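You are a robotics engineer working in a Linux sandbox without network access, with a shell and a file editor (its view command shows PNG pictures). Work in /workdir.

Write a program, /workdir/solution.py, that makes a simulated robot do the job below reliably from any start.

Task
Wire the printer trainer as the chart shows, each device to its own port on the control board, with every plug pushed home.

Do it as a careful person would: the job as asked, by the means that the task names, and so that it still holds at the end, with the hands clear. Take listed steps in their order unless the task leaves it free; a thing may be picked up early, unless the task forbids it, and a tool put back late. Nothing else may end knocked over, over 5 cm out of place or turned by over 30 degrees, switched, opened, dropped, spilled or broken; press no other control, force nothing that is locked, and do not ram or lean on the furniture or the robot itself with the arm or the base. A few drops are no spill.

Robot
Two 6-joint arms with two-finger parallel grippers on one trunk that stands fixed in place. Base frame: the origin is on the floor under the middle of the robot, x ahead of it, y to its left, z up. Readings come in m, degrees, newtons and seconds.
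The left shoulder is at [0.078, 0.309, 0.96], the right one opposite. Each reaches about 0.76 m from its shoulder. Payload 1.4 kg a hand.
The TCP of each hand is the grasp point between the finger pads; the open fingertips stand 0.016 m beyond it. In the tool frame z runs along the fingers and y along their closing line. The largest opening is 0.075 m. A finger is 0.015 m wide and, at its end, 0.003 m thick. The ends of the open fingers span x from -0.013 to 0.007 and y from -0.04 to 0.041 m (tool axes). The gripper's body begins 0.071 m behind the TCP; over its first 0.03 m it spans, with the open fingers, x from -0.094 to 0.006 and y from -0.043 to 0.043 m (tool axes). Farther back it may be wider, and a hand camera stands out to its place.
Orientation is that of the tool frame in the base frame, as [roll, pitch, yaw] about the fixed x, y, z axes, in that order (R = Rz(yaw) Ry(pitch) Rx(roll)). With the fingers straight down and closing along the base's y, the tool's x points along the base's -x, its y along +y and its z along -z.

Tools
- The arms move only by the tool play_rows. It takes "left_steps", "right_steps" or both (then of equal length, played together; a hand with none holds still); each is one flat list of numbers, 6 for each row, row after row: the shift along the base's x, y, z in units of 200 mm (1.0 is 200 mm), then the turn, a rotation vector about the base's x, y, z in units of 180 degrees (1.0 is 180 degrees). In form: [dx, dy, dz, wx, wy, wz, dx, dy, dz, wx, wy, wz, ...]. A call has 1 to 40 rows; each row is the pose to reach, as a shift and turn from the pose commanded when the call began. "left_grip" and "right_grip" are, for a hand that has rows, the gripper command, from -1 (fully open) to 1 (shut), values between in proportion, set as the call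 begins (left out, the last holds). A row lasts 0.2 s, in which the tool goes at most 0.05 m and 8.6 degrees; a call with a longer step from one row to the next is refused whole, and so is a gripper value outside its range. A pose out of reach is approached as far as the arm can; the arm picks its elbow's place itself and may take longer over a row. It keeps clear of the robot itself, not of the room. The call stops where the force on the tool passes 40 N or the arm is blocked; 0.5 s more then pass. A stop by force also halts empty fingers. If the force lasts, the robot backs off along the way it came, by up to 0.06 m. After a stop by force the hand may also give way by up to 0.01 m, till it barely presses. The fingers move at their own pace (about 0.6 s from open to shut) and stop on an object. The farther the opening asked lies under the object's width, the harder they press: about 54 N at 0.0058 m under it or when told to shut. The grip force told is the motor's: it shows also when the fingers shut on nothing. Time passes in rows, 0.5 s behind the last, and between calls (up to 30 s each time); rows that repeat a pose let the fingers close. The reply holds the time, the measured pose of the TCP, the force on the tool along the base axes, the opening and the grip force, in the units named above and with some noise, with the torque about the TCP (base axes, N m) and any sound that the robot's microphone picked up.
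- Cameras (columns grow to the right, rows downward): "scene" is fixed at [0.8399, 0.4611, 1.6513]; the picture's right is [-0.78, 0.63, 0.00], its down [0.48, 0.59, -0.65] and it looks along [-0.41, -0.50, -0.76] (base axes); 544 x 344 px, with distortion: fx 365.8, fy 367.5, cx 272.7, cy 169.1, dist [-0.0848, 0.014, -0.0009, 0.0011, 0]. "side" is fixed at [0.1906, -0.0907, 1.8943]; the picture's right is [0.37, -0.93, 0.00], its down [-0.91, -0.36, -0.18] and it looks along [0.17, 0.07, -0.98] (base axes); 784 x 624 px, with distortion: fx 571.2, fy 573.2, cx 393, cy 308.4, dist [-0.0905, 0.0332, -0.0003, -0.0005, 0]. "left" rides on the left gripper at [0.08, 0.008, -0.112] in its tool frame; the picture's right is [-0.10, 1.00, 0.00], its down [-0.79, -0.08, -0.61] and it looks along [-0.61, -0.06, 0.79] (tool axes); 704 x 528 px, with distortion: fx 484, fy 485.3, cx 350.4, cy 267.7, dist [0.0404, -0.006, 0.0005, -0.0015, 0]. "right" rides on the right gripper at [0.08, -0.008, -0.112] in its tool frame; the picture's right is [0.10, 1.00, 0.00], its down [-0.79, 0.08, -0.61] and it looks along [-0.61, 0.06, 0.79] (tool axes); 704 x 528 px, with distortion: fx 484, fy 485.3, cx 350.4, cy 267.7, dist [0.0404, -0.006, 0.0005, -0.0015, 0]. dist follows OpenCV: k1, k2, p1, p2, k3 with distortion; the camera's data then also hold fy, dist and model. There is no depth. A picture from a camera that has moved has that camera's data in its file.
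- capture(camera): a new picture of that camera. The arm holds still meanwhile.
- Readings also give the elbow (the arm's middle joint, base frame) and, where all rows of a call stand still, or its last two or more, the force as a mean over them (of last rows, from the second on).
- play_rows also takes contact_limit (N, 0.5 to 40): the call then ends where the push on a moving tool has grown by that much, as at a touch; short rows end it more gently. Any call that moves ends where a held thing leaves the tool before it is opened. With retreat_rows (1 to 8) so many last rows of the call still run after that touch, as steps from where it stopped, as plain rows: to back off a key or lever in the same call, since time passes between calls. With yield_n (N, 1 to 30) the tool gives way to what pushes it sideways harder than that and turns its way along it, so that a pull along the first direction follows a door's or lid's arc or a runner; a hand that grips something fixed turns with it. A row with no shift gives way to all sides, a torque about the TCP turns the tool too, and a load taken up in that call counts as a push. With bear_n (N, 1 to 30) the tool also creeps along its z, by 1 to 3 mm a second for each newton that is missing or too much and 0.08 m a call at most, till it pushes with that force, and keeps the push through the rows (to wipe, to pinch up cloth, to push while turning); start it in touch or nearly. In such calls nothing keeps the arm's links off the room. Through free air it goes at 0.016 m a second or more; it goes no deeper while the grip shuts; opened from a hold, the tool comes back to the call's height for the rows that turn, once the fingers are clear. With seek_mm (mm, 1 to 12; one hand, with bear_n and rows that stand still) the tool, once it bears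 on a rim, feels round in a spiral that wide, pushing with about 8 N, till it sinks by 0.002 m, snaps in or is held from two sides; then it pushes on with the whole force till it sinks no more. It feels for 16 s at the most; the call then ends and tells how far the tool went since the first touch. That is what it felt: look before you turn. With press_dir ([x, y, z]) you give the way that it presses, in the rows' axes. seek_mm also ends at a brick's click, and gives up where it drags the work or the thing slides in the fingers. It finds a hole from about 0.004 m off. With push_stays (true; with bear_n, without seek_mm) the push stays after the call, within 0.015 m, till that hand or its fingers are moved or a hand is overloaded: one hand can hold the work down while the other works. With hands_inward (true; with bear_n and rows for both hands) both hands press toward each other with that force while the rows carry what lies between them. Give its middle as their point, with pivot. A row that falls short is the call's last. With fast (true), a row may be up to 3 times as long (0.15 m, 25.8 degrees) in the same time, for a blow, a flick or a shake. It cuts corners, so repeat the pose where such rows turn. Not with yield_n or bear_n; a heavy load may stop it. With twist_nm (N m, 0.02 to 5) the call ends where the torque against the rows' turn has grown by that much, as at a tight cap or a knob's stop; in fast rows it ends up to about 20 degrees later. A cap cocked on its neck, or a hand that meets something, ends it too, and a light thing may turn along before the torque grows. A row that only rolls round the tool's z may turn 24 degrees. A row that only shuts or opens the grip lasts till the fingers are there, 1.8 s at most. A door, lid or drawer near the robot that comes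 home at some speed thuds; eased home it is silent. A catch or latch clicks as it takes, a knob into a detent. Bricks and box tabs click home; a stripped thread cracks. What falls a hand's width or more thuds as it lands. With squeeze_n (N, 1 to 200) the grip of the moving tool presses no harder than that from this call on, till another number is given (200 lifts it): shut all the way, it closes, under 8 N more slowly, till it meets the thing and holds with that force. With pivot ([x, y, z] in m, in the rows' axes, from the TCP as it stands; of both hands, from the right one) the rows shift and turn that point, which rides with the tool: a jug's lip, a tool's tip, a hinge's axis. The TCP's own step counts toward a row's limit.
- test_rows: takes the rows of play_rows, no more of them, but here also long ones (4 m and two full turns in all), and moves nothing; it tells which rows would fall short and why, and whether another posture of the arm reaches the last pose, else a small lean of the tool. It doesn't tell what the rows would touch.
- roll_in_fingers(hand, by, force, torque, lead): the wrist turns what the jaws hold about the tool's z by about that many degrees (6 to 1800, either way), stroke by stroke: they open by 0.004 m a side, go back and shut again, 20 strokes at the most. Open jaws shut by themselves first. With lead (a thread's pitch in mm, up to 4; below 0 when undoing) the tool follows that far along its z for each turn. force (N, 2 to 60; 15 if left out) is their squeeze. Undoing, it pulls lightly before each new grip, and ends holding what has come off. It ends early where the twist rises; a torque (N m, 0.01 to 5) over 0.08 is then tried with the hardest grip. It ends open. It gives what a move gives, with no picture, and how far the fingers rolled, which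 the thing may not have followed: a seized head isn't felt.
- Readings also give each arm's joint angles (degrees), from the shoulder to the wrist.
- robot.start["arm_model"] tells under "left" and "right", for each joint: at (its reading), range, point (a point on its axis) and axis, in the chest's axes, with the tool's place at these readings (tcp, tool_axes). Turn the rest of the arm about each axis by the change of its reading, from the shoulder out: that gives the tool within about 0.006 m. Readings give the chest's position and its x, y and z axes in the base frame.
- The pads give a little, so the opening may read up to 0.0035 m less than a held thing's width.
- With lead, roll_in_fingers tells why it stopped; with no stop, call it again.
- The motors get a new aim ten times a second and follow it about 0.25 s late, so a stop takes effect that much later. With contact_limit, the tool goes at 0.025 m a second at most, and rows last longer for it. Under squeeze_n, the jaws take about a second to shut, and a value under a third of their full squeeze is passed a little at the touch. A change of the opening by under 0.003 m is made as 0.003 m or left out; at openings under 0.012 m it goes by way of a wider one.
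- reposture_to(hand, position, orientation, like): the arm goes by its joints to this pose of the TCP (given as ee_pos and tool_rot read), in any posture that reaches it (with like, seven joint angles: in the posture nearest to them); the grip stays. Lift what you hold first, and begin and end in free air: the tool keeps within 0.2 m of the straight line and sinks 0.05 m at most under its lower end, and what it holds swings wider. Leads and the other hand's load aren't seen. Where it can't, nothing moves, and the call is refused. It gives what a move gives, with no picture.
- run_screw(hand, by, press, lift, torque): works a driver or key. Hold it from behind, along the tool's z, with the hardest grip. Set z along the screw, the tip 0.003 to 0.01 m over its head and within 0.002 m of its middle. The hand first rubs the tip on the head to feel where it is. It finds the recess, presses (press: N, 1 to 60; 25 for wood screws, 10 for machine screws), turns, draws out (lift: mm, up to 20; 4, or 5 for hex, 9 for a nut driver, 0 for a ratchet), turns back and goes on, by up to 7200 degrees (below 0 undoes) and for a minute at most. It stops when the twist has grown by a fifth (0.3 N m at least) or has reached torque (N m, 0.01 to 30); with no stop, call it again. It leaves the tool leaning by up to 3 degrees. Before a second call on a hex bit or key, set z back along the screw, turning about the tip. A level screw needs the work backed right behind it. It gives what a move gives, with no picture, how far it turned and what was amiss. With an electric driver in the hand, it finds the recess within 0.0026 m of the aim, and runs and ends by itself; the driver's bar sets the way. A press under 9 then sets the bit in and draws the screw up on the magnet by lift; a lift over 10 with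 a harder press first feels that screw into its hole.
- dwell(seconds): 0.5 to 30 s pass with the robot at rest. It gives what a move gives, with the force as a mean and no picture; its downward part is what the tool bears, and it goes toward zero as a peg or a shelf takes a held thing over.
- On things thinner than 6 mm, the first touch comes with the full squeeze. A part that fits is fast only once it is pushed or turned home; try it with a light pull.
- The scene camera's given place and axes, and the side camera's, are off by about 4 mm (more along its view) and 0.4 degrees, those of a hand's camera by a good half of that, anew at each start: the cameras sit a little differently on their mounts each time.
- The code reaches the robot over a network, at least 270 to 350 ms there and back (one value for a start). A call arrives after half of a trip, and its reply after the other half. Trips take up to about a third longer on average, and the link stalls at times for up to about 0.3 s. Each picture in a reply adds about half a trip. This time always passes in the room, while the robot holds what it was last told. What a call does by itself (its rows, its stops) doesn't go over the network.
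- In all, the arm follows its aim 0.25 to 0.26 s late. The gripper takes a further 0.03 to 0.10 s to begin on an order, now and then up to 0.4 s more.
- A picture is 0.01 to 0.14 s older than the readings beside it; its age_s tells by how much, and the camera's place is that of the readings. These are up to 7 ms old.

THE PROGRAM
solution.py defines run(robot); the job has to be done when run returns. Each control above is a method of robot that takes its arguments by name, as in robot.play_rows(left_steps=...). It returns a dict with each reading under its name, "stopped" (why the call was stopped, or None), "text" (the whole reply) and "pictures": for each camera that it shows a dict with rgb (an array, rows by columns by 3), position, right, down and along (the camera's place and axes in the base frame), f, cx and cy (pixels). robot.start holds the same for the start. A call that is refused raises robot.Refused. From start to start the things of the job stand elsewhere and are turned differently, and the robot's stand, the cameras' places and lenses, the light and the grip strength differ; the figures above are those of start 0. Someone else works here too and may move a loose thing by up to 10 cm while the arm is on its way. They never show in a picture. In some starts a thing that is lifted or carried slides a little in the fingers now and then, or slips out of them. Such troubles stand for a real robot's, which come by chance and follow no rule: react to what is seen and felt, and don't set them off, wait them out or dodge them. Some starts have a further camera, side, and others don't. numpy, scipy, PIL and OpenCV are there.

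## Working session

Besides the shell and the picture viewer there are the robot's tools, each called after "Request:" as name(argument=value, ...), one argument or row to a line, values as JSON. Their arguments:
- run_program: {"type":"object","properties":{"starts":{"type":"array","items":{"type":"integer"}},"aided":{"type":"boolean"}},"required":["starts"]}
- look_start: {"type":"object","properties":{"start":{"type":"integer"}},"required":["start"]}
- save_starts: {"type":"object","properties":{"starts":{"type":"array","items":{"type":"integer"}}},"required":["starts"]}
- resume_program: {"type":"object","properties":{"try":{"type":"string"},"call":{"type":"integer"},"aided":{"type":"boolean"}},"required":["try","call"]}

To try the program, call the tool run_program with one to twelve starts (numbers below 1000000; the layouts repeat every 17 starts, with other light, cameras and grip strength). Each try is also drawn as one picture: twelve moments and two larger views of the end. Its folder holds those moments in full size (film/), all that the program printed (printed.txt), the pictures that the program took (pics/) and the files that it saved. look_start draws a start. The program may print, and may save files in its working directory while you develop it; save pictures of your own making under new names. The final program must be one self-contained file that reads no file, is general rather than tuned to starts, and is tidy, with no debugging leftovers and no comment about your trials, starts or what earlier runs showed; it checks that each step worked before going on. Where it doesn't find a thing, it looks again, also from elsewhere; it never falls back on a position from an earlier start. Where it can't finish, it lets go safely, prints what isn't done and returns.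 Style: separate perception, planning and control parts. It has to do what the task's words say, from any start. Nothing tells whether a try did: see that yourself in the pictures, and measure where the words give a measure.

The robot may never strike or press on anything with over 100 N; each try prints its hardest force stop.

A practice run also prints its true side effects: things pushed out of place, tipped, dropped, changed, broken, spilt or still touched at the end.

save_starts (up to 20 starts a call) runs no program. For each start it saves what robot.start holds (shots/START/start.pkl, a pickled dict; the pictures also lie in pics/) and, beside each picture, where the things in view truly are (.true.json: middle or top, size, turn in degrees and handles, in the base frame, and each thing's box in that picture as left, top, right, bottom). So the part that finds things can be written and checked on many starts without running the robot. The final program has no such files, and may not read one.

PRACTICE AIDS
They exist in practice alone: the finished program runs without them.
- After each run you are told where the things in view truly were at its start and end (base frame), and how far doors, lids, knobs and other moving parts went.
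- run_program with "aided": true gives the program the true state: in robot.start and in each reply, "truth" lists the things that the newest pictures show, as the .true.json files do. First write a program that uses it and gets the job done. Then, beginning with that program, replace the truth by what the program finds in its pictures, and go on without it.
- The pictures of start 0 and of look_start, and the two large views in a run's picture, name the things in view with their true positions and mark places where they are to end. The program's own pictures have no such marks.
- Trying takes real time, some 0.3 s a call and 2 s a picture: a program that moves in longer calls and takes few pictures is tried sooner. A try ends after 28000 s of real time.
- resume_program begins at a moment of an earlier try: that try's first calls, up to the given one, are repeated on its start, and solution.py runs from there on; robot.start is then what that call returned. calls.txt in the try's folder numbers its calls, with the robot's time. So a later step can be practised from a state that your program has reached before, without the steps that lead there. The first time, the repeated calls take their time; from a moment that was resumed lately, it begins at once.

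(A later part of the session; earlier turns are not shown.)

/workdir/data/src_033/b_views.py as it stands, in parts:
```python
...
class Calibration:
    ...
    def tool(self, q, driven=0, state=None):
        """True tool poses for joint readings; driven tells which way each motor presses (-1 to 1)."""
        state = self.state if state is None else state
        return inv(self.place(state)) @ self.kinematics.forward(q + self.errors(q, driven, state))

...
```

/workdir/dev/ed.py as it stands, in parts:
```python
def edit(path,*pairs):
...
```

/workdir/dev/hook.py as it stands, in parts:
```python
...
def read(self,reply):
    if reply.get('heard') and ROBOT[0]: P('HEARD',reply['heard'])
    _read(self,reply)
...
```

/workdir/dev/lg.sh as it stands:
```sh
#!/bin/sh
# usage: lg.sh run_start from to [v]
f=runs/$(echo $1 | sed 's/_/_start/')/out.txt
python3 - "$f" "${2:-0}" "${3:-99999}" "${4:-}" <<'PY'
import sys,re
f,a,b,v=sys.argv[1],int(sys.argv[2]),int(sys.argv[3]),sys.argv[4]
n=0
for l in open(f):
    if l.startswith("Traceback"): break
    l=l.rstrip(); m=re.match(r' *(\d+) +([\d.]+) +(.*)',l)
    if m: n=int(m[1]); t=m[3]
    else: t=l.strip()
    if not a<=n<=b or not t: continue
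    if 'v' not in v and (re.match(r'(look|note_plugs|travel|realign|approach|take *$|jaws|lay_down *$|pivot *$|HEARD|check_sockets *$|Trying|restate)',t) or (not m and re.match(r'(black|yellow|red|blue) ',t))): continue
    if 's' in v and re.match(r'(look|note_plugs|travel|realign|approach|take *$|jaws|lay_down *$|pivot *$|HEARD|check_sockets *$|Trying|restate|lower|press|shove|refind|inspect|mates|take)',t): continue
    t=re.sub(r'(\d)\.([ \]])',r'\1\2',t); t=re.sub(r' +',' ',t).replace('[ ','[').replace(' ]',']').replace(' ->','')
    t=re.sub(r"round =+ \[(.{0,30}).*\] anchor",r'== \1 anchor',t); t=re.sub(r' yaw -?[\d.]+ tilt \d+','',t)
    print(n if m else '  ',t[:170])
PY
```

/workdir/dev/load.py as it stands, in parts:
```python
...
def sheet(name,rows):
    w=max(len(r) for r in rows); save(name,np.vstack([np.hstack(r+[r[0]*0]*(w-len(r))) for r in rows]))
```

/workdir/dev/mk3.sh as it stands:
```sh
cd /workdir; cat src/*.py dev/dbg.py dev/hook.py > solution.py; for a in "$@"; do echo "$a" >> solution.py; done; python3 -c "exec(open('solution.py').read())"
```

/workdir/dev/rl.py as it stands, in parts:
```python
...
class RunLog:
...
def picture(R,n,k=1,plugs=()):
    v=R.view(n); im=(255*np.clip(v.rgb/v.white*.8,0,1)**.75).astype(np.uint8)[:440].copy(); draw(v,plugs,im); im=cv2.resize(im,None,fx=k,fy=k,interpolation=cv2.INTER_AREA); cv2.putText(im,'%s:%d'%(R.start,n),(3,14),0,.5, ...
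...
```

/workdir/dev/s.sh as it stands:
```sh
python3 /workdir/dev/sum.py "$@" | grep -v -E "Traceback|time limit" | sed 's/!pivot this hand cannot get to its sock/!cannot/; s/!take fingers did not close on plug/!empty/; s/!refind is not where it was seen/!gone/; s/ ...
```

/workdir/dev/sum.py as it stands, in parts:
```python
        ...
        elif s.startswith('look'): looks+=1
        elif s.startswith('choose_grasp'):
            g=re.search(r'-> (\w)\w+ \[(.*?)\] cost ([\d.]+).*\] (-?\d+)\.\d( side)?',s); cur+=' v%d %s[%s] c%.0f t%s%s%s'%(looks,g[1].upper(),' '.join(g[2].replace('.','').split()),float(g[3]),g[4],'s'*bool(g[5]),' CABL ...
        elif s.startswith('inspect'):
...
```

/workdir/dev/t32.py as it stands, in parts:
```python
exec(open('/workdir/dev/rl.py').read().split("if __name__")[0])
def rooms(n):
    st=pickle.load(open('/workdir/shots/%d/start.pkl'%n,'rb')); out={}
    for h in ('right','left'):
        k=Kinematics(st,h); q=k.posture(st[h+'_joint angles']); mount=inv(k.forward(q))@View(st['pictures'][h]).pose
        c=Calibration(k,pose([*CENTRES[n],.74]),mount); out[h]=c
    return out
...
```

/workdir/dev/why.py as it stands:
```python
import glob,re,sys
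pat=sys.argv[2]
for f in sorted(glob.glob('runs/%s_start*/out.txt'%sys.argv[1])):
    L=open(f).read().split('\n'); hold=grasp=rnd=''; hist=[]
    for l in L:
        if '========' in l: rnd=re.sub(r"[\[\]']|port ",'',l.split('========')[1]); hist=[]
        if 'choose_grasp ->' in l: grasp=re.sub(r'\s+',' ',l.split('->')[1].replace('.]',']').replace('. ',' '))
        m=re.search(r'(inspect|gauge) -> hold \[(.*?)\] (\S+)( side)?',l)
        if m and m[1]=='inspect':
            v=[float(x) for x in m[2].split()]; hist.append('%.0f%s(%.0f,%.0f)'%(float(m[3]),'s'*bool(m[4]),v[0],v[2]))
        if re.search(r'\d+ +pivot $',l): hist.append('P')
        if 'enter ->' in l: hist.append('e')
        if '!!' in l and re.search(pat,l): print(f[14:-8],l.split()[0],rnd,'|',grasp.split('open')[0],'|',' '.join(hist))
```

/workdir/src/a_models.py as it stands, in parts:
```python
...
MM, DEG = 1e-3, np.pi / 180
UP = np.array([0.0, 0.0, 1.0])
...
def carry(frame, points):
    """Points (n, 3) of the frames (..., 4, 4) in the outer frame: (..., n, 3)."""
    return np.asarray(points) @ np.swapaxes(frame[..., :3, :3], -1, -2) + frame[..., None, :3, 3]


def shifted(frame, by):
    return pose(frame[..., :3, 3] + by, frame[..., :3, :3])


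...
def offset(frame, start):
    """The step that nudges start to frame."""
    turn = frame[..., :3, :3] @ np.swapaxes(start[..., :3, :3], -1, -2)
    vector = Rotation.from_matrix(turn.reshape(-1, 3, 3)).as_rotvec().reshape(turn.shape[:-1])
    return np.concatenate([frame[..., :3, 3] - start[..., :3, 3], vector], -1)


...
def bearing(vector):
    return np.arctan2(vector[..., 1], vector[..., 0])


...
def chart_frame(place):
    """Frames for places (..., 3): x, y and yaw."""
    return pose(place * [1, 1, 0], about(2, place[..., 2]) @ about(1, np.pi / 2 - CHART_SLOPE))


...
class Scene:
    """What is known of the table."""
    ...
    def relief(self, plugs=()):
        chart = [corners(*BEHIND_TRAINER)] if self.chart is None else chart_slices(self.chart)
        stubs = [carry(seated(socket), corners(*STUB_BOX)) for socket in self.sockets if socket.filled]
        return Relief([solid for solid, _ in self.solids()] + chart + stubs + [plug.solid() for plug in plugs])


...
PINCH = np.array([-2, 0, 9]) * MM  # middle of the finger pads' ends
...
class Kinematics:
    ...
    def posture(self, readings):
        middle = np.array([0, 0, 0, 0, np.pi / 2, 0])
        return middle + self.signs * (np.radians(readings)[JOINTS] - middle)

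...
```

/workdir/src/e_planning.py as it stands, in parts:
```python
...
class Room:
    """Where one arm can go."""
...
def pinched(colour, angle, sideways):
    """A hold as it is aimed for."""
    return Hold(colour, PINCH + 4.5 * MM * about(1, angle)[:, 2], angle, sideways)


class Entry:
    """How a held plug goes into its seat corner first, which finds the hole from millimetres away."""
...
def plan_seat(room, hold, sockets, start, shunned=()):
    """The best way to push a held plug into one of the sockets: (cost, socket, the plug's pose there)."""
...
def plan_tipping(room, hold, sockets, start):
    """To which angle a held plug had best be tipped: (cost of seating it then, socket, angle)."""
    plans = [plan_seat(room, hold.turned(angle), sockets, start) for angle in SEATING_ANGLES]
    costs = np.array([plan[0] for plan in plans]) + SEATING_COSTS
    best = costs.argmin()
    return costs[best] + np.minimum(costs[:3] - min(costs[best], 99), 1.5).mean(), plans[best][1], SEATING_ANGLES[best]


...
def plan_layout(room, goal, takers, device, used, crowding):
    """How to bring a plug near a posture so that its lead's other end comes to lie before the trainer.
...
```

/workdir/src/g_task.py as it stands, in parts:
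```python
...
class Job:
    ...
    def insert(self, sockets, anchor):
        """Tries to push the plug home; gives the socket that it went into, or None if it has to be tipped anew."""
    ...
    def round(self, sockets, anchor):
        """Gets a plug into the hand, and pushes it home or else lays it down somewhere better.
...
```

```bash
cd /workdir; grep -n "dataclass" -A1 src/*.py | grep -v "^--"; cat > /tmp/e4.py <<'EOF'
import sys; sys.path.insert(0,'/workdir/dev')
from ed import edit
edit('/workdir/dev/sum.py', "        elif s.startswith('choose_grasp'):\n", """        elif s.startswith('choose_move') and 'UNPLUG' in s: cur+=' v%d %s UNPLUG'%(looks,s.split('-> ')[1][0].upper())
        elif s.startswith('lay_out ->'): cur+=' LO[%s]'%' '.join(s.split('[')[1].split(']')[0].replace('.','').split()[:2])
        elif s.startswith('choose_move'):
""")
edit('/workdir/dev/why.py', "'choose_grasp ->'", "'choose_move ->'")
EOF
python3 /tmp/e4.py; sh dev/mk3.sh LIMIT=700; sed -n 1,140p src/a_models.py | head -60; grep -n "class Socket" -A22 src/a_models.py; cat dev/t32.py | head -30
```

```text
src/a_models.py:13:from dataclasses import dataclass, replace
src/a_models.py-14-
src/a_models.py:123:@dataclass(eq=False)
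src/a_models.py-124-class Socket:
src/a_models.py:230:@dataclass(eq=False)
src/a_models.py-231-class Plug:
src/a_models.py:244:@dataclass
src/a_models.py-245-class Hold:
src/e_planning.py:224:@dataclass
src/e_planning.py-225-class Wall:
src/e_planning.py:291:@dataclass
src/e_planning.py-292-class Grasp:
src/e_planning.py:408:@dataclass
src/e_planning.py-409-class Rake:
"""Wires the printer trainer: every lead joins a device to its own port, as the chart shows.

Each plug is picked up as it lies, tipped in the fingers against an edge of the trainer until it
points along them, and pushed into its socket until it snaps.

Parts: models, perception, planning, control, task.  Lengths are in m, angles in rad.  Unless said
otherwise, poses are in the trainer's frame: origin on the table under the middle of its plate, x away
from the robot, y to the left, z up.
"""
import copy
import itertools
from contextlib import suppress
from dataclasses import dataclass, replace

import cv2
import numpy as np
from numpy.linalg import inv, norm
from scipy.spatial.distance import cdist
from scipy.spatial.transform import Rotation

MM, DEG = 1e-3, np.pi / 180
UP = np.array([0.0, 0.0, 1.0])


class Setback(Exception):
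    """A step did not come off as planned."""


# ======================================================================================== MODELS
# ---------------------------------------------------------------------------------------- geometry

def rotation(vector):
    """Rotation matrices of rotation vectors (..., 3)."""
    vector = np.asarray(vector, float)
    return Rotation.from_rotvec(vector.reshape(-1, 3)).as_matrix().reshape(vector.shape + (3,))


def about(axis, angle):
    """Rotation matrices about the axis 0, 1 or 2."""
    return rotation(np.asarray(angle, float)[..., None] * np.eye(3)[axis])


def pose(place=(0, 0, 0), turn=np.eye(3)):
    place, turn = np.asarray(place, float), np.asarray(turn, float)
    out = np.zeros(np.broadcast_shapes(place.shape[:-1], turn.shape[:-2]) + (4, 4))
    out[..., :3, :3], out[..., :3, 3], out[..., 3, 3] = turn, place, 1
    return out


def carry(frame, points):
    """Points (n, 3) of the frames (..., 4, 4) in the outer frame: (..., n, 3)."""
    return np.asarray(points) @ np.swapaxes(frame[..., :3, :3], -1, -2) + frame[..., None, :3, 3]


def shifted(frame, by):
    return pose(frame[..., :3, 3] + by, frame[..., :3, :3])


def nudged(frame, step):
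    """The frame shifted by step[:3] and turned about its own origin by step[3:]."""
124:class Socket:
125-    name: str
126-    colour: str
127-    mouth: np.ndarray
128-    filled: bool = False
129-    free_end: np.ndarray = None  # where the other end of the lead in it was left, while that is loose
130-
131-    def hole(self):
132-        return np.array([4.25 * MM + WIDER[self.colour] / 2, 3.15 * MM])
133-
134-    def shell(self):
135-        return np.array([8.85 * MM + WIDER[self.colour] / 2, 8.1 * MM])
136-
137-
138-def make_connections():
139-    """The (port, device socket) pair of each line of the chart."""
140-    return [(Socket('port ' + port, colour, np.array([-56.1, 120 - 40 * PORTS.index(port), 34.75]) * MM),
141-             Socket(device, colour, np.array([22.95, 165 - 55 * DEVICES.index(device), 28.8]) * MM))
142-            for port, device, colour in CHART]
143-
144-
145-def fixtures(sockets):
146-    """The trainer's solid parts: (box, the colour of lead that it could be taken for)."""
exec(open('/workdir/dev/rl.py').read().split("if __name__")[0])
def rooms(n):
    st=pickle.load(open('/workdir/shots/%d/start.pkl'%n,'rb')); out={}
    for h in ('right','left'):
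        k=Kinematics(st,h); q=k.posture(st[h+'_joint angles']); mount=inv(k.forward(q))@View(st['pictures'][h]).pose
        c=Calibration(k,pose([*CENTRES[n],.74]),mount); out[h]=c
    return out
if __name__=='__main__' and sys.argv[0].endswith('t32.py'):
  print(len(WALLS.spot))
  for n in (1,2,10,6):
    for fill in (0,6):
      sc=Scene(); sc.chart=chart_frame(np.array([.19,0,0]))
      for s in sc.sockets[:fill]: s.filled=True
      for h,c in rooms(n).items():
        room=Room(c,sc.relief()); o=[]
        for th,side,y in ((70,0,.2),(95,0,.2),(75,1,.2),(95,1,.2),(75,1,-.2)):
            hold=pinched('black',th*DEG,bool(side)); t=time.time()
            cost,w=plan_pivot(room,hold,21*DEG,np.array([-.05,y,.03]),sc.sockets[1],None,lambda p:0*p[...,0],lambda t:0)
            o.append('%.1f %s %d/%d'%(cost,(w.spot*1e3).round().astype(int),w.heading/DEG,w.stoop/DEG) if np.isfinite(cost) else '-')
        print(n,fill,h[0],' | '.join(o))
  print(time.time()-t)Traceback (most recent call last):
  File "/tmp/e4.py", line 3, in <module>
    edit('/workdir/dev/sum.py', "        elif s.startswith('choose_grasp'):\n", """        elif s.startswith('choose_move') and 'UNPLUG' in s: cur+=' v%d %s UNPLUG'%(looks,s.split('-> ')[1][0].upper())
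    ~~~~^^^^^^^^^^^^^^^^^^^^^^^^^^^^^^^^^^^^^^^^^^^^^^^^^^^^^^^^^^^^^^^^^^^^^^^^^^^^^^^^^^^^^^^^^^^^^^^^^^^^^^^^^^^^^^^^^^^^^^^^^^^^^^^^^^^^^^^^^^^^^^^^^^^^^^^^^^^^^^^^^^^^^^^^^^^^^^^^^^^^^^^^^^^^^^^^^
            elif s.startswith('lay_out ->'): cur+=' LO[%s]'%' '.join(s.split('[')[1].split(']')[0].replace('.','').split()[:2])
            ^^^^^^^^^^^^^^^^^^^^^^^^^^^^^^^^^^^^^^^^^^^^^^^^^^^^^^^^^^^^^^^^^^^^^^^^^^^^^^^^^^^^^^^^^^^^^^^^^^^^^^^^^^^^^^^^^^^
            elif s.startswith('choose_move'):
            ^^^^^^^^^^^^^^^^^^^^^^^^^^^^^^^^^
    """)
    ^^^^
  File "/workdir/dev/ed.py", line 2, in edit
    path='/workdir/'+path; s=open(path).read()
                             ~~~~^^^^^^
FileNotFoundError: [Errno 2] No such file or directory: '/workdir//workdir/dev/sum.py'
```

```bash
cd /workdir; sed -i "s#'/workdir/dev/sum.py'#'dev/sum.py'#; s#'/workdir/dev/why.py'#'dev/why.py'#" /tmp/e4.py; python3 /tmp/e4.py; cat > dev/t40.py <<'EOF'
import sys; sys.argv[0]='x'
exec(open('/workdir/dev/t32.py').read())
for n in (0,1,2,6,8,10):
    sc=Scene(); sc.chart=chart_frame(np.array([.19,0,0])); R=rooms(n); rel=sc.relief()
    print('layout',n,CENTRES[n])
    for port,dev in sc.connections:
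        o=[]
        aimed=pinched(port.colour,75*DEG,False)
        takers=[Room(c,rel) for c in R.values() if np.isfinite(plan_tipping(Room(c,rel),aimed,[dev],port.mouth)[0])]
        for h,c in R.items():
            room=Room(c,rel,1.5*DEG); hold=pinched(port.colour,21*DEG,False)
            cost,s,seat=plan_seat(room,hold,[port],port.mouth)
            if not np.isfinite(cost): o.append(h[0]+' -'); continue
            over=shifted(Entry(hold,seat).landing,5*MM*UP); t=time.time()
            try:
                path,spot=plan_layout(room,c.posture(over,margin=0),takers,dev,[],lambda p:0*p[...,0])
                T=c.tool(path[0]); o.append('%s head %d spot %s top %s tilt %d %.2fs'%(h[0],bearing(np.cross(over[:3,1],UP))/DEG,(spot[:2]*1e3).round(),(carry(T,[PINCH])[0]*1e3).round(),norm(offset(T,over)[3:])/DEG,time.time()-t))
            except Setback as e: o.append(h[0]+' '+str(e))
        print('  %-10s'%port.name,len(takers),' | '.join(o))
EOF
python3 dev/t40.py
```

```text
layout 0 (0.51, -0.19)
  port X     1 r head 91 spot [-175.   64.] top [-194.   -4.  330.] tilt 2 0.05s | l -
  port Y     1 r head 91 spot [-175.   -6.] top [-194.  -83.  330.] tilt 3 0.05s | l -
  port Z     1 r head 91 spot [-175.  -16.] top [-194.  -84.  330.] tilt 3 0.05s | l -
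  port E     1 r head 91 spot [-175.  -56.] top [-194. -124.  330.] tilt 3 0.05s | l -
  port STOP  1 r head 92 spot [-175. -126.] top [-193. -203.  330.] tilt 0 0.05s | l -
  port FAN   1 r head 92 spot [-175.   14.] top [-193.   -9.  330.] tilt 0 0.05s | l -
  port HEAT  1 r head 92 spot [-175.  -56.] top [-193.  -88.  330.] tilt 0 0.05s | l -
layout 1 (0.51, 0.01)
  port X     1 r - | l head -91 spot [-175.  176.] top [-194.  244.  330.] tilt 3 0.05s
  port Y     1 r - | l head -91 spot [-175.  -14.] top [-194.   10.  329.] tilt 7 0.05s
  port Z     1 r - | l head -91 spot [-175.  126.] top [-194.  203.  330.] tilt 2 0.05s
  port E     2 r head 91 spot [-175.  -56.] top [-194. -124.  330.] tilt 3 0.05s | l head -91 spot [-175.   56.] top [-194.  124.  330.] tilt 3 0.05s
  port STOP  1 r head 92 spot [-175. -126.] top [-193. -203.  330.] tilt 0 0.05s | l head -92 spot [-175. -104.] top [-193.  -71.  329.] tilt 11 0.05s
  port FAN   1 r head 92 spot [-175.   14.] top [-193.  -10.  329.] tilt 6 0.05s | l -
  port HEAT  2 r head 92 spot [-175.  -56.] top [-193.  -88.  330.] tilt 1 0.05s | l -
layout 2 (0.41, -0.24)
  port X     1 r head 91 spot [-175.   64.] top [-193.   -4.  329.] tilt 10 0.05s | l head -91 spot [-175.   26.] top [-194.   52.  328.] tilt 28 0.05s
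  port Y     1 r head 91 spot [-175.   -6.] top [-192.  -83.  328.] tilt 14 0.05s | l -
  port Z     2 r head 91 spot [-175.  134.] top [-194.  111.  329.] tilt 5 0.05s | l -
  port E     1 r head 91 spot [-175.  -56.] top [-192. -124.  328.] tilt 14 0.05s | l -
  port STOP  1 r head 92 spot [-175. -126.] top [-192. -202.  329.] tilt 13 0.05s | l -
  port FAN   2 r head 92 spot [-175.   14.] top [-193.   -9.  329.] tilt 7 0.05s | l -
  port HEAT  1 r head -92 spot [-175.  -64.] top [-192.    4.  329.] tilt 10 0.05s | l -
layout 6 (0.41, -0.09)
  port X     2 r head 91 spot [-175.   64.] top [-194.   -4.  329.] tilt 4 0.05s | l head -91 spot [-175.   56.] top [-194.   88.  329.] tilt 7 0.05s
  port Y     1 r head 91 spot [-175.   -6.] top [-194.  -83.  329.] tilt 6 0.05s | l head -91 spot [-175.  -14.] top [-194.   10.  329.] tilt 12 0.05s
  port Z     2 r head 91 spot [-175.  134.] top [-194.  110.  329.] tilt 8 0.05s | l head -91 spot [-175.  126.] top [-194.  203.  329.] tilt 4 0.05s
  port E     2 r head 91 spot [-175.   64.] top [-194.   32.  329.] tilt 5 0.05s | l head -91 spot [-175.   56.] top [-194.  124.  329.] tilt 5 0.05s
  port STOP  1 r head 92 spot [-175. -126.] top [-192. -203.  329.] tilt 9 0.05s | l head -92 spot [-175. -134.] top [-194. -108.  328.] tilt 28 0.05s
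  port FAN   2 r head 92 spot [-175.   14.] top [-193.   -9.  330.] tilt 2 0.05s | l -
  port HEAT  2 r head 92 spot [-175.  -26.] top [-193.  -49.  330.] tilt 2 0.05s | l -
layout 8 (0.41, -0.19)
  port X     2 r head 91 spot [-175.   64.] top [-193.   -4.  329.] tilt 7 0.05s | l head -91 spot [-175.   56.] top [-194.   89.  329.] tilt 14 0.05s
  port Y     1 r head 91 spot [-175.   -6.] top [-193.  -83.  328.] tilt 12 0.05s | l head -91 spot [-175.   16.] top [-196.   57.  327.] tilt 19 0.05s
  port Z     2 r head 91 spot [-175.  134.] top [-194.  111.  329.] tilt 4 0.05s | l -
  port E     1 r head 91 spot [-175.  -56.] top [-192. -124.  328.] tilt 14 0.05s | l -
  port STOP  1 r head 92 spot [-175. -126.] top [-192. -203.  329.] tilt 10 0.05s | l -
  port FAN   2 r head 92 spot [-175.  -16.] top [-193.  -48.  329.] tilt 6 0.05s | l -
  port HEAT  1 r head 92 spot [-175.  -56.] top [-192.  -88.  329.] tilt 8 0.05s | l -
layout 10 (0.51, -0.24)
  port X     1 r head 91 spot [-175.   64.] top [-194.   -4.  330.] tilt 2 0.05s | l -
  port Y     1 r head 91 spot [-175.   -6.] top [-194.  -83.  330.] tilt 3 0.05s | l -
  port Z     1 r head 91 spot [-175.  104.] top [-194.   72.  330.] tilt 2 0.05s | l -
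  port E     1 r head 91 spot [-175.  -56.] top [-194. -124.  330.] tilt 4 0.05s | l -
  port STOP  1 r head 92 spot [-175. -126.] top [-193. -203.  330.] tilt 2 0.05s | l -
  port FAN   1 r head 92 spot [-175.   14.] top [-193.   -9.  330.] tilt 0 0.05s | l -
  port HEAT  1 r head -92 spot [-175.  -64.] top [-193.    4.  330.] tilt 0 0.05s | l -
```

```bash
cd /workdir; sh dev/mk3.sh LIMIT=1000; mkdir -p data/src_035; cp src/*.py data/src_035/
```

```text
(no output)
```

Request:
run_program(
  starts=[17,18,19,23,25,27],
  aided=true,
)

```text
start 17: the program ran to its end; ended at 955 s after 458 calls; force stops 0; side effects: lead y b is still touched; picture: runs/035_start17/film.png
truly, at the start (base frame, m): black lead middle [0.337, 0.077, 0.743]; black plug middle [0.322, -0.02, 0.746], turned -177.0 degrees; black plug middle [0.362, -0.018, 0.746], turned -177.0 degrees; black lead middle [0.347, -0.504, 0.743]; black plug middle [0.368, -0.407, 0.746], turned -23.0 degrees; black plug middle [0.405, -0.423, 0.746], turned -23.0 degrees; black lead middle [0.469, 0.168, 0.743]; black plug middle [0.435, 0.076, 0.746], turned 171.0 degrees; black plug middle [0.474, 0.069, 0.746], turned 171.0 degrees; black lead middle [0.491, -0.567, 0.744]; black plug middle [0.472, -0.47, 0.746], turned 0.0 degrees; black plug middle [0.512, -0.47, 0.746], turned 0.0 degrees; yellow lead middle [0.568, 0.162, 0.743]; yellow plug middle [0.515, 0.079, 0.746], turned 159.0 degrees; yellow plug middle [0.552, 0.065, 0.746], turned 159.0 degrees; blue lead middle [0.535, -0.504, 0.743]
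truly, at the end (base frame, m): black lead middle [0.521, -0.206, 0.8]; black plug middle [0.454, -0.111, 0.784], turned 180.0 degrees; black plug middle [0.534, -0.3, 0.778], turned -180.0 degrees; black lead middle [0.429, -0.495, 0.765]; black plug middle [0.377, -0.409, 0.746], turned 16.0 degrees; black plug middle [0.445, -0.403, 0.756], turned 0.0 degrees; black lead middle [0.532, -0.087, 0.791]; black plug middle [0.454, -0.07, 0.784], turned -180.0 degrees; black plug middle [0.533, -0.135, 0.778], turned -179.0 degrees; black lead middle [0.491, -0.567, 0.744]; black plug middle [0.472, -0.47, 0.746], turned 0.0 degrees; black plug middle [0.512, -0.47, 0.746], turned 0.0 degrees; yellow lead middle [0.568, 0.162, 0.743]; yellow plug middle [0.515, 0.079, 0.746], turned 159.0 degrees; yellow plug middle [0.552, 0.065, 0.746], turned 159.0 degrees; blue lead middle [0.535, -0.504, 0.743]

start 18: the program ran to its end; ended at 1025 s after 447 calls; force stops 0; side effects: lead e b is still touched; lead e b does not stay where it was left; picture: runs/035_start18/film.png
truly, at the start (base frame, m): black lead middle [0.338, 0.299, 0.743]; black plug middle [0.32, 0.202, 0.746], turned -179.0 degrees; black plug middle [0.36, 0.203, 0.746], turned -179.0 degrees; black lead middle [0.392, -0.315, 0.744]; black plug middle [0.334, -0.232, 0.746], turned 25.0 degrees; black plug middle [0.371, -0.22, 0.746], turned 25.0 degrees; black lead middle [0.475, 0.341, 0.743]; black plug middle [0.439, 0.249, 0.746], turned 171.0 degrees; black plug middle [0.479, 0.243, 0.746], turned 171.0 degrees; black lead middle [0.461, -0.313, 0.744]; black plug middle [0.465, -0.214, 0.746], turned -13.0 degrees; black plug middle [0.504, -0.223, 0.746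], turned -14.0 degrees; yellow lead middle [0.545, 0.346, 0.743]; yellow plug middle [0.518, 0.251, 0.746], turned 176.0 degrees; yellow plug middle [0.558, 0.248, 0.746], turned 176.0 degrees; blue lead middle [0.543, -0.365, 0.743]
truly, at the end (base frame, m): black lead middle [0.518, -0.021, 0.802]; black plug middle [0.454, 0.09, 0.784], turned 1.0 degrees; black plug middle [0.533, -0.1, 0.778], turned 0.0 degrees; black lead middle [0.461, -0.254, 0.743]; black plug middle [0.36, -0.245, 0.746], turned 75.0 degrees; black plug middle [0.377, -0.207, 0.746], turned 76.0 degrees; black lead middle [0.467, 0.07, 0.789]; black plug middle [0.454, 0.13, 0.784], turned 1.0 degrees; black plug middle [0.533, 0.065, 0.778], turned 1.0 degrees; black lead middle [0.451, 0.105, 0.817]; black plug middle [0.359, 0.16, 0.753], turned -131.0 degrees; black plug middle [0.454, 0.01, 0.788], turned 180.0 degrees; yellow lead middle [0.545, 0.346, 0.743]; yellow plug middle [0.518, 0.251, 0.746], turned 176.0 degrees; yellow plug middle [0.558, 0.248, 0.746], turned 176.0 degrees; blue lead middle [0.543, -0.365, 0.743]

start 19: the program ran to its end; ended at 936 s after 448 calls; force stops 1, the hardest at 40 N; side effects: lead z a is still touched; picture: runs/035_start19/film.png
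truly, at the start (base frame, m): black lead middle [0.285, 0.134, 0.743]; black plug middle [0.261, 0.038, 0.746], turned 178.0 degrees; black plug middle [0.301, 0.036, 0.746], turned 178.0 degrees; black lead middle [0.303, -0.628, 0.744]; black plug middle [0.293, -0.53, 0.746], turned -7.0 degrees; black plug middle [0.333, -0.532, 0.746], turned -7.0 degrees; black lead middle [0.387, 0.15, 0.744]; black plug middle [0.346, 0.06, 0.746], turned 166.0 degrees; black plug middle [0.382, 0.051, 0.746], turned 168.0 degrees; black lead middle [0.292, -0.573, 0.743]; black plug middle [0.274, -0.476, 0.746], turned -1.0 degrees; black plug middle [0.314, -0.476, 0.746], turned -1.0 degrees; yellow lead middle [0.433, 0.14, 0.744]; yellow plug middle [0.43, 0.04, 0.746], turned -172.0 degrees; yellow plug middle [0.469, 0.05, 0.746], turned -171.0 degrees; blue lead middle [0.463, -0.626, 0.743]
truly, at the end (base frame, m): black lead middle [0.434, -0.13, 0.789]; black plug middle [0.433, -0.185, 0.778], turned 0.0 degrees; black plug middle [0.354, -0.117, 0.789], turned 180.0 degrees; black lead middle [0.303, -0.628, 0.744]; black plug middle [0.293, -0.53, 0.746], turned -7.0 degrees; black plug middle [0.333, -0.532, 0.746], turned -7.0 degrees; black lead middle [0.356, -0.127, 0.803]; black plug middle [0.357, -0.206, 0.792], turned 179.0 degrees; black plug middle [0.256, -0.129, 0.753], turned 142.0 degrees; black lead middle [0.292, -0.573, 0.743]; black plug middle [0.274, -0.476, 0.746], turned -1.0 degrees; black plug middle [0.314, -0.476, 0.746], turned -1.0 degrees; yellow lead middle [0.354, 0.075, 0.743]; yellow plug middle [0.401, -0.02, 0.746], turned -141.0 degrees; yellow plug middle [0.458, 0.054, 0.746], turned -112.0 degrees; blue lead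 middle [0.463, -0.626, 0.743]

start 23: the program ran to its end; ended at 1030 s after 453 calls; force stops 1, the hardest at 40 N; side effects: none; picture: runs/035_start23/film.png
truly, at the start (base frame, m): black lead middle [0.24, 0.237, 0.743]; black plug middle [0.251, 0.139, 0.746], turned -162.0 degrees; black plug middle [0.289, 0.152, 0.746], turned -162.0 degrees; black lead middle [0.272, -0.455, 0.743]; black plug middle [0.28, -0.356, 0.746], turned -16.0 degrees; black plug middle [0.318, -0.367, 0.746], turned -16.0 degrees; black lead middle [0.401, 0.3, 0.743]; black plug middle [0.343, 0.224, 0.746], turned 156.0 degrees; black plug middle [0.375, 0.203, 0.746], turned 156.0 degrees; black lead middle [0.403, -0.466, 0.743]; black plug middle [0.363, -0.375, 0.746], turned 13.0 degrees; black plug middle [0.402, -0.367, 0.746], turned 13.0 degrees; yellow lead middle [0.441, 0.315, 0.745]; yellow plug middle [0.455, 0.217, 0.746], turned -164.0 degrees; yellow plug middle [0.471, 0.226, 0.746], turned -173.0 degrees; blue lead middle [0.558, -0.472, 0.743]
truly, at the end (base frame, m): black lead middle [0.417, -0.107, 0.842]; black plug middle [0.433, -0.2, 0.778], turned 1.0 degrees; black plug middle [0.354, -0.01, 0.784], turned 1.0 degrees; black lead middle [0.272, -0.455, 0.743]; black plug middle [0.28, -0.356, 0.746], turned -16.0 degrees; black plug middle [0.318, -0.367, 0.746], turned -16.0 degrees; black lead middle [0.379, 0.021, 0.786]; black plug middle [0.354, 0.03, 0.784], turned 0.0 degrees; black plug middle [0.433, -0.035, 0.778], turned 1.0 degrees; black lead middle [0.403, -0.466, 0.743]; black plug middle [0.363, -0.375, 0.746], turned 13.0 degrees; black plug middle [0.402, -0.367, 0.746], turned 13.0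 degrees; yellow lead middle [0.458, 0.317, 0.743]; yellow plug middle [0.457, 0.22, 0.746], turned -172.0 degrees; yellow plug middle [0.473, 0.223, 0.746], turned 180.0 degrees; blue lead middle [0.558, -0.472, 0.743]

start 25: the program ran to its end; ended at 957 s after 440 calls; force stops 1, the hardest at 40 N; side effects: lead z a is still touched; lead z is still touched; picture: runs/035_start25/film.png
truly, at the start (base frame, m): black lead middle [0.287, 0.216, 0.743]; black plug middle [0.267, 0.119, 0.746], turned -180.0 degrees; black plug middle [0.307, 0.119, 0.746], turned -180.0 degrees; black lead middle [0.229, -0.546, 0.743]; black plug middle [0.228, -0.447, 0.746], turned -11.0 degrees; black plug middle [0.267, -0.455, 0.746], turned -11.0 degrees; black lead middle [0.342, 0.125, 0.743]; black plug middle [0.316, 0.03, 0.746], turned 178.0 degrees; black plug middle [0.356, 0.029, 0.746], turned 178.0 degrees; black lead middle [0.428, -0.526, 0.743]; black plug middle [0.385, -0.437, 0.746], turned 14.0 degrees; black plug middle [0.424, -0.427, 0.746], turned 14.0 degrees; yellow lead middle [0.449, 0.139, 0.743]; yellow plug middle [0.398, 0.055, 0.746], turned 160.0 degrees; yellow plug middle [0.435, 0.041, 0.746], turned 160.0 degrees; blue lead middle [0.531, -0.566, 0.743]
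truly, at the end (base frame, m): black lead middle [0.431, -0.069, 0.806]; black plug middle [0.433, -0.135, 0.778], turned 179.0 degrees; black plug middle [0.354, -0.07, 0.784], turned 179.0 degrees; black lead middle [0.229, -0.546, 0.743]; black plug middle [0.228, -0.447, 0.746], turned -11.0 degrees; black plug middle [0.267, -0.455, 0.746], turned -11.0 degrees; black lead middle [0.352, -0.187, 0.785]; black plug middle [0.345, -0.109, 0.815], turned 1.0 degrees; black plug middle [0.233, -0.225, 0.75], turned 91.0 degrees; black lead middle [0.428, -0.526, 0.743]; black plug middle [0.385, -0.437, 0.746], turned 14.0 degrees; black plug middle [0.424, -0.427, 0.746], turned 14.0 degrees; yellow lead middle [0.449, 0.139, 0.743]; yellow plug middle [0.397, 0.055, 0.746], turned 158.0 degrees; yellow plug middle [0.435, 0.041, 0.746], turned 160.0 degrees; blue lead middle [0.531, -0.566, 0.743]

start 27: the program ran to its end; ended at 928 s after 448 calls; force stops 0; side effects: lead x b is still touched; lead x is still touched; picture: runs/035_start27/film.png
truly, at the start (base frame, m): black lead middle [0.381, 0.106, 0.743]; black plug middle [0.347, 0.013, 0.746], turned 169.0 degrees; black plug middle [0.379, 0.009, 0.746], turned 169.0 degrees; black lead middle [0.318, -0.542, 0.743]; black plug middle [0.33, -0.444, 0.746], turned -18.0 degrees; black plug middle [0.368, -0.456, 0.746], turned -18.0 degrees; black lead middle [0.442, 0.086, 0.744]; black plug middle [0.438, -0.013, 0.746], turned -171.0 degrees; black plug middle [0.476, -0.006, 0.746], turned -170.0 degrees; black lead middle [0.449, -0.582, 0.743]; black plug middle [0.441, -0.484, 0.746], turned -7.0 degrees; black plug middle [0.481, -0.488, 0.746], turned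 -7.0 degrees; yellow lead middle [0.55, 0.106, 0.743]; yellow plug middle [0.517, 0.013, 0.746], turned 172.0 degrees; yellow plug middle [0.557, 0.007, 0.746], turned 172.0 degrees; blue lead middle [0.551, -0.568, 0.743]
truly, at the end (base frame, m): black lead middle [0.393, -0.09, 0.774]; black plug middle [0.28, -0.155, 0.735], turned 122.0 degrees; black plug middle [0.458, -0.157, 0.797], turned -179.0 degrees; black lead middle [0.318, -0.542, 0.743]; black plug middle [0.33, -0.444, 0.746], turned -18.0 degrees; black plug middle [0.368, -0.456, 0.746], turned -18.0 degrees; black lead middle [0.529, -0.153, 0.791]; black plug middle [0.454, -0.12, 0.784], turned 179.0 degrees; black plug middle [0.533, -0.185, 0.778], turned 180.0 degrees; black lead middle [0.449, -0.582, 0.743]; black plug middle [0.441, -0.484, 0.746], turned -7.0 degrees; black plug middle [0.481, -0.488, 0.746], turned -7.0 degrees; yellow lead middle [0.55, 0.106, 0.743]; yellow plug middle [0.517, 0.013, 0.746], turned 172.0 degrees; yellow plug middle [0.557, 0.007, 0.746], turned 172.0 degrees; blue lead middle [0.551, -0.568, 0.743]
```

```bash
cd /workdir; sh dev/s.sh 035
```

```text
## 035_start17
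 chk0
36 pX+ v2 L[-36 260 6] c6 t75 P !shove a pose is out of reach lay
65 pX+ v2 R[-123 234 7] c4 t94 Pl95>12 g11 LO[-175 59] e =pX
129 XM v2 R[-149 85 13] c8 t64s Pl62s>45s P g44t45s>12s g11 e =XM
205 pY+ v2 R[-188 170 7] c6 t63 Pl69>16 g15 LO[-175 -10] E! g15 e =pY
283 YM v3 R[-149 78 15] c9 t69s Pl72s>34s g34 E! g34 E! g35 sw E! g31 sw E! g30 sw e =YM
429 pZ+ v5 R[-106 -234 7] c4 t73 P
458 955 end, cpu 71 real 1001 mem 321
## 035_start18
 chk0
36 pX+ v2 L[-70 240 6] c2 t70 Pl75>21 g21 LO[-175 125] e =pX
98 XM v2 L[-183 113 10] c6 t74 Pl76>23 g23 e =XM
159 pY+ v2 L[-190 192 7] c4 t76 Pl75>17 g18 LO[-175 -4] E! g17 e =pY
235 YM v3 R[-157 57 12] c8 t66 Pl66>9 g8 e =YM
294 pZ+ v8 R[-6 -233 6] c4 t73 Pl77>15 g16 LO[-175 -64] e =pE
369 EXTRUDER v2 L[-148 -34 13] c10 t-76s lay
396 EXTRUDER v2 L[-159 -73 9] c9 t-90s lay
421 EXTRUDER v2 L UNPLUG POP@434 LO[-175 56] e
447 1025 end, cpu 88 real 1002 mem 335
## 035_start19
 chk0
36 pX+ v2 R[-109 277 7] c3 t73 Pl79>99 Pl99>21 g21 LO[-175 58] e =pX
108 XM v2 R[-178 82 9] c5 t60 Pl67> STOP lay
145 XM v2 R[-185 194 12] c6 t50s P g53t65s>8s g10 e =XM
209 pY+ v2 R[-64 302 6] c5 t86 Pl84>10 g11 LO[-175 -14] E! g9 P g10l10>7 g9 LO[-175 18] e =pY
317 YM v2 R UNPLUG POP@331 g17 LO[-175 140] e STOP =pY
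359 YM v2 L[-156 136 14] c13 t59s P !cannot lay
385 YM v2 R[-122 178 22] c6 t76 !empty
406 YM v2 R UNPLUG POP@421 g18 LO[-175 131] e
448 936 end, cpu 66 real 1001 mem 320
## 035_start23
 chk0
36 pX+ v2 L[-35 294 7] c4 t73 Pl112>116 P !cannot lay
81 pX+ v2 L[-63 242 6] c3 t74 Pl77>18 g17 LO[-175 181] e =pX
139 XM v2 L[-175 164 10] c6 t69 Pl72>37 g40 Pl41>31 g30 e STOP =XM
215 pY+ v2 L[-121 242 6] c4 t62 Pl66>17 g14 LO[-175 -12] e =pY
276 YM v2 L UNPLUG POP@290 LO[-175 137] e =pY
309 YM v2 L UNPLUG POP@327 g21 LO[-175 18] e =pY
352 YM v2 L[-149 -0 16] c13 t-46s lay
376 YM v4 R[-98 -162 25] c6 t74s Pt76s>20s g17 e =YM
435 pZ+
453 1030 end, cpu 93 real 1004 mem 329
## 035_start25
 chk0
36 pX+ v2 R[-94 221 7] c3 t71 Pl77>4 g4 LO[-175 46] E! g1 !overtipped lay
106 pX+ v2 R[-103 311 8] c6 t93 Pl94>114 P !cannot lay
147 pX+ v2 R[-28 199 19] c3 t77 Pl80>23 g24 LO[-175 25] e STOP =pX
208 XM v2 R[-164 69 12] c6 t64 Pl67>51 P g50l51>35 g35 Pl35>28 g27 P !cannot lay
292 XM v3 R[-3 66 27] c2 t59 Pt62>28 g27 e =XM
351 pY+ v2 R[-51 166 24] c8 t-87s lay
376 pY+ v2 R[-12 180 21] c5 t74s Pt74s>30s g28 LO[-175 -13] e STOP STOP
440 957 end, cpu 68 real 1001 mem 318
## 035_start27
 chk0
42 pX+ v2 R[-72 228 7] c3 t73 Pl76>15 g15 LO[-175 59] e =pX
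101 XM v2 R[-149 92 13] c8 t72s Pl73s>31s g31 E! g31 E! g34 sw E! g27 sw E! g32 sw E! g27 sw e =XM
267 pY+ v2 R[-131 250 7] c4 t84 Pl86>96 Pl97>22 g22 LO[-175 -16] e =pY
351 YM v7 R UNPLUG POP@377 LO[-175 22] E! g19 e g19 sw
448 928 end, cpu 65 real 1002 mem 321
```

```bash
cd /workdir; sh dev/lg.sh 035_17 100 205 s | cut -c1-200 | head -80
```

```text
107 sink 23 True
109 gauge hold [-7.5 -0.1 17.2] 11.1 G
111 lay_out [-175 59 7] [91 6 -8]
123 enter port X True [2 -0.3 -2.7] TRUE [0 0 6] slid 5 [-0.6 -1.1]
126 push_home SNAP TRUE [0 0 -0]
127 insert SEATED port X
129 == 'X MOTOR' anchor port X
134 search 2 views 1 found
134 choose_move right [-149 85 13] cost 7.8 [38 5 -30] hold [1.8 0 13.7] 64.2 side open 26
152 feel 0.9 wall [-121 200 6] 90
157 swivel goal 21 hold [-6.5 -0.2 16.9] 16.5 side
164 sink 21 True
166 gauge hold [-3.6 -0.5 10.9] 44.9 side G
172 feel -1.9 wall [74 -89 37] 90
178 swivel goal 21 hold [-6.6 -0.6 12.8] 9.4 side
185 sink 24 True
187 gauge hold [-9.9 -0.4 10.9] 11.7 side G
199 enter X MOTOR True [2 -1.5 -2.3] TRUE [0 -0 6] slid 5 [0.5 0.6]
202 push_home SNAP TRUE [0 -0 -0]
203 insert SEATED X MOTOR
205 == 'port Y', 'port Z', 'port E' anchor None
```

```bash
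cd /workdir; cat dev/lg.sh; cat dev/rl.py | tail -32
```

```text
#!/bin/sh
# usage: lg.sh run_start from to [v]
f=runs/$(echo $1 | sed 's/_/_start/')/out.txt
python3 - "$f" "${2:-0}" "${3:-99999}" "${4:-}" <<'PY'
import sys,re
f,a,b,v=sys.argv[1],int(sys.argv[2]),int(sys.argv[3]),sys.argv[4]
n=0
for l in open(f):
    if l.startswith("Traceback"): break
    l=l.rstrip(); m=re.match(r' *(\d+) +([\d.]+) +(.*)',l)
    if m: n=int(m[1]); t=m[3]
    else: t=l.strip()
    if not a<=n<=b or not t: continue
    if 'v' not in v and (re.match(r'(look|note_plugs|travel|realign|approach|take *$|jaws|lay_down *$|pivot *$|HEARD|check_sockets *$|Trying|restate)',t) or (not m and re.match(r'(black|yellow|red|blue) ',t))): continue
    if 's' in v and re.match(r'(look|note_plugs|travel|realign|approach|take *$|jaws|lay_down *$|pivot *$|HEARD|check_sockets *$|Trying|restate|lower|press|shove|refind|inspect|mates|take)',t): continue
    t=re.sub(r'(\d)\.([ \]])',r'\1\2',t); t=re.sub(r' +',' ',t).replace('[ ','[').replace(' ]',']').replace(' ->','')
    t=re.sub(r"round =+ \[(.{0,30}).*\] anchor",r'== \1 anchor',t); t=re.sub(r' yaw -?[\d.]+ tilt \d+','',t)
    print(n if m else '  ',t[:170])
PY
exec(open('/workdir/dev/load.py').read())
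import json,os
from PIL import Image
class RunLog:
    def __init__(s,name):
        s.dir=glob.glob('/workdir/runs/'+name.replace('_','_start'))[0]; s.L=pickle.load(open(s.dir+'/log.pkl','rb')); s.start=int(name.split('_')[1])
        F=sorted([f for f in glob.glob(s.dir+'/pics/*.png') if not os.path.basename(f).startswith('000')],key=lambda f:int(os.path.basename(f).split('_')[0]))
        s.idx={e['n']:i for i,e in enumerate(s.L)}
        caps=[int(l.split()[0]) for l in open(s.dir+'/calls.txt') if 'capture' in l]; s.F=dict(zip(caps[::-1],F[::-1]))
    def entry(s,n): return s.L[s.idx[n]]
    def scene(s,n):
        e=s.entry(n); sc=Scene(); sc.chart=e['chart']; sc.loose=[Plug(*p) for p in e['loose']]
        for k,f in zip(sc.sockets,e['filled']): k.filled=f
        return sc
    def view(s,n):
        e=s.entry(n); f=s.F[n]; d=json.load(open(f[:-3]+'json')); d['rgb']=np.array(Image.open(f).convert('RGB')); v=View(d); v.raw=v.pose
        v.pose,v.tool,v.white,v.registered=e['pose'],e['tool'],e['white'],e['registered']; v.mask_hand(e['mount'],e['gap']); return v
    def sight(s,n): v=s.view(n); return Evidence(v,v.white,s.scene(n))
    def hold(s,n): h=s.entry(n)['hold']; return h and Hold(*h)
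    def truth(s,n):
        B=np.r_[CENTRES[s.start%17],.74]; return [(t['name'],np.array(t['centre'])-B,t['yaw'],t['tilt']) for t in s.entry(n)['truth'] or [] if 'plug' in t['name']]
def picture(R,n,k=1,plugs=()):
    v=R.view(n); im=(255*np.clip(v.rgb/v.white*.8,0,1)**.75).astype(np.uint8)[:440].copy(); draw(v,plugs,im); im=cv2.resize(im,None,fx=k,fy=k,interpolation=cv2.INTER_AREA); cv2.putText(im,'%s:%d'%(R.start,n),(3,14),0,.5,(255,255,0),1); return im
if __name__=='__main__' and sys.argv[0].endswith('rl.py'):
    cols,k=int(sys.argv[1]),float(sys.argv[2]); ims=[]
    for a in sys.argv[3:]:
        if '_' in a: R=RunLog(a)
        else: ims.append(picture(R,int(a),k))
    sheet('/workdir/pics/m1.png',[ims[i:i+cols] for i in range(0,len(ims),cols)])
```

```bash
cd /workdir; cat > dev/lo.py <<'EOF'
import sys,re,glob; a=sys.argv[1:]; sys.argv=['x']
exec(open('/workdir/dev/rl.py').read())
# pictures of the first search view after each lay-out that was seated
ims=[]
for name in a[2:]:
  for f in sorted(glob.glob('/workdir/runs/'+(name.replace('_','_start') if '_' in name else name+'_start*')+'/out.txt')):
    nm=f.split('/')[-2].replace('_start','_'); R=RunLog(nm); state=0
    for l in open(f):
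        m=re.match(r' *(\d+) +([\d.]+) +(.*)',l)
        if not m: continue
        n,s=int(m[1]),m[3]
        if s.startswith('lay_out ->'): state=1; lo=s[11:]
        elif s.startswith('round =') and state==1: state=2
        elif s.startswith('look') and state==2:
            state=0; im=picture(R,n,float(a[1])); cv2.putText(im,re.sub(r'[ .]+',' ',lo),(3,28),0,.4,(255,0,0),1); ims.append(im)
c=int(a[0]); ims+=[0*ims[0]]*(-len(ims)%c)
sheet('/workdir/pics/m1.png',[ims[i:i+c] for i in range(0,len(ims),c)]); print(len(ims))
EOF
python3 dev/lo.py 4 0.62 035
```

```text
16
```

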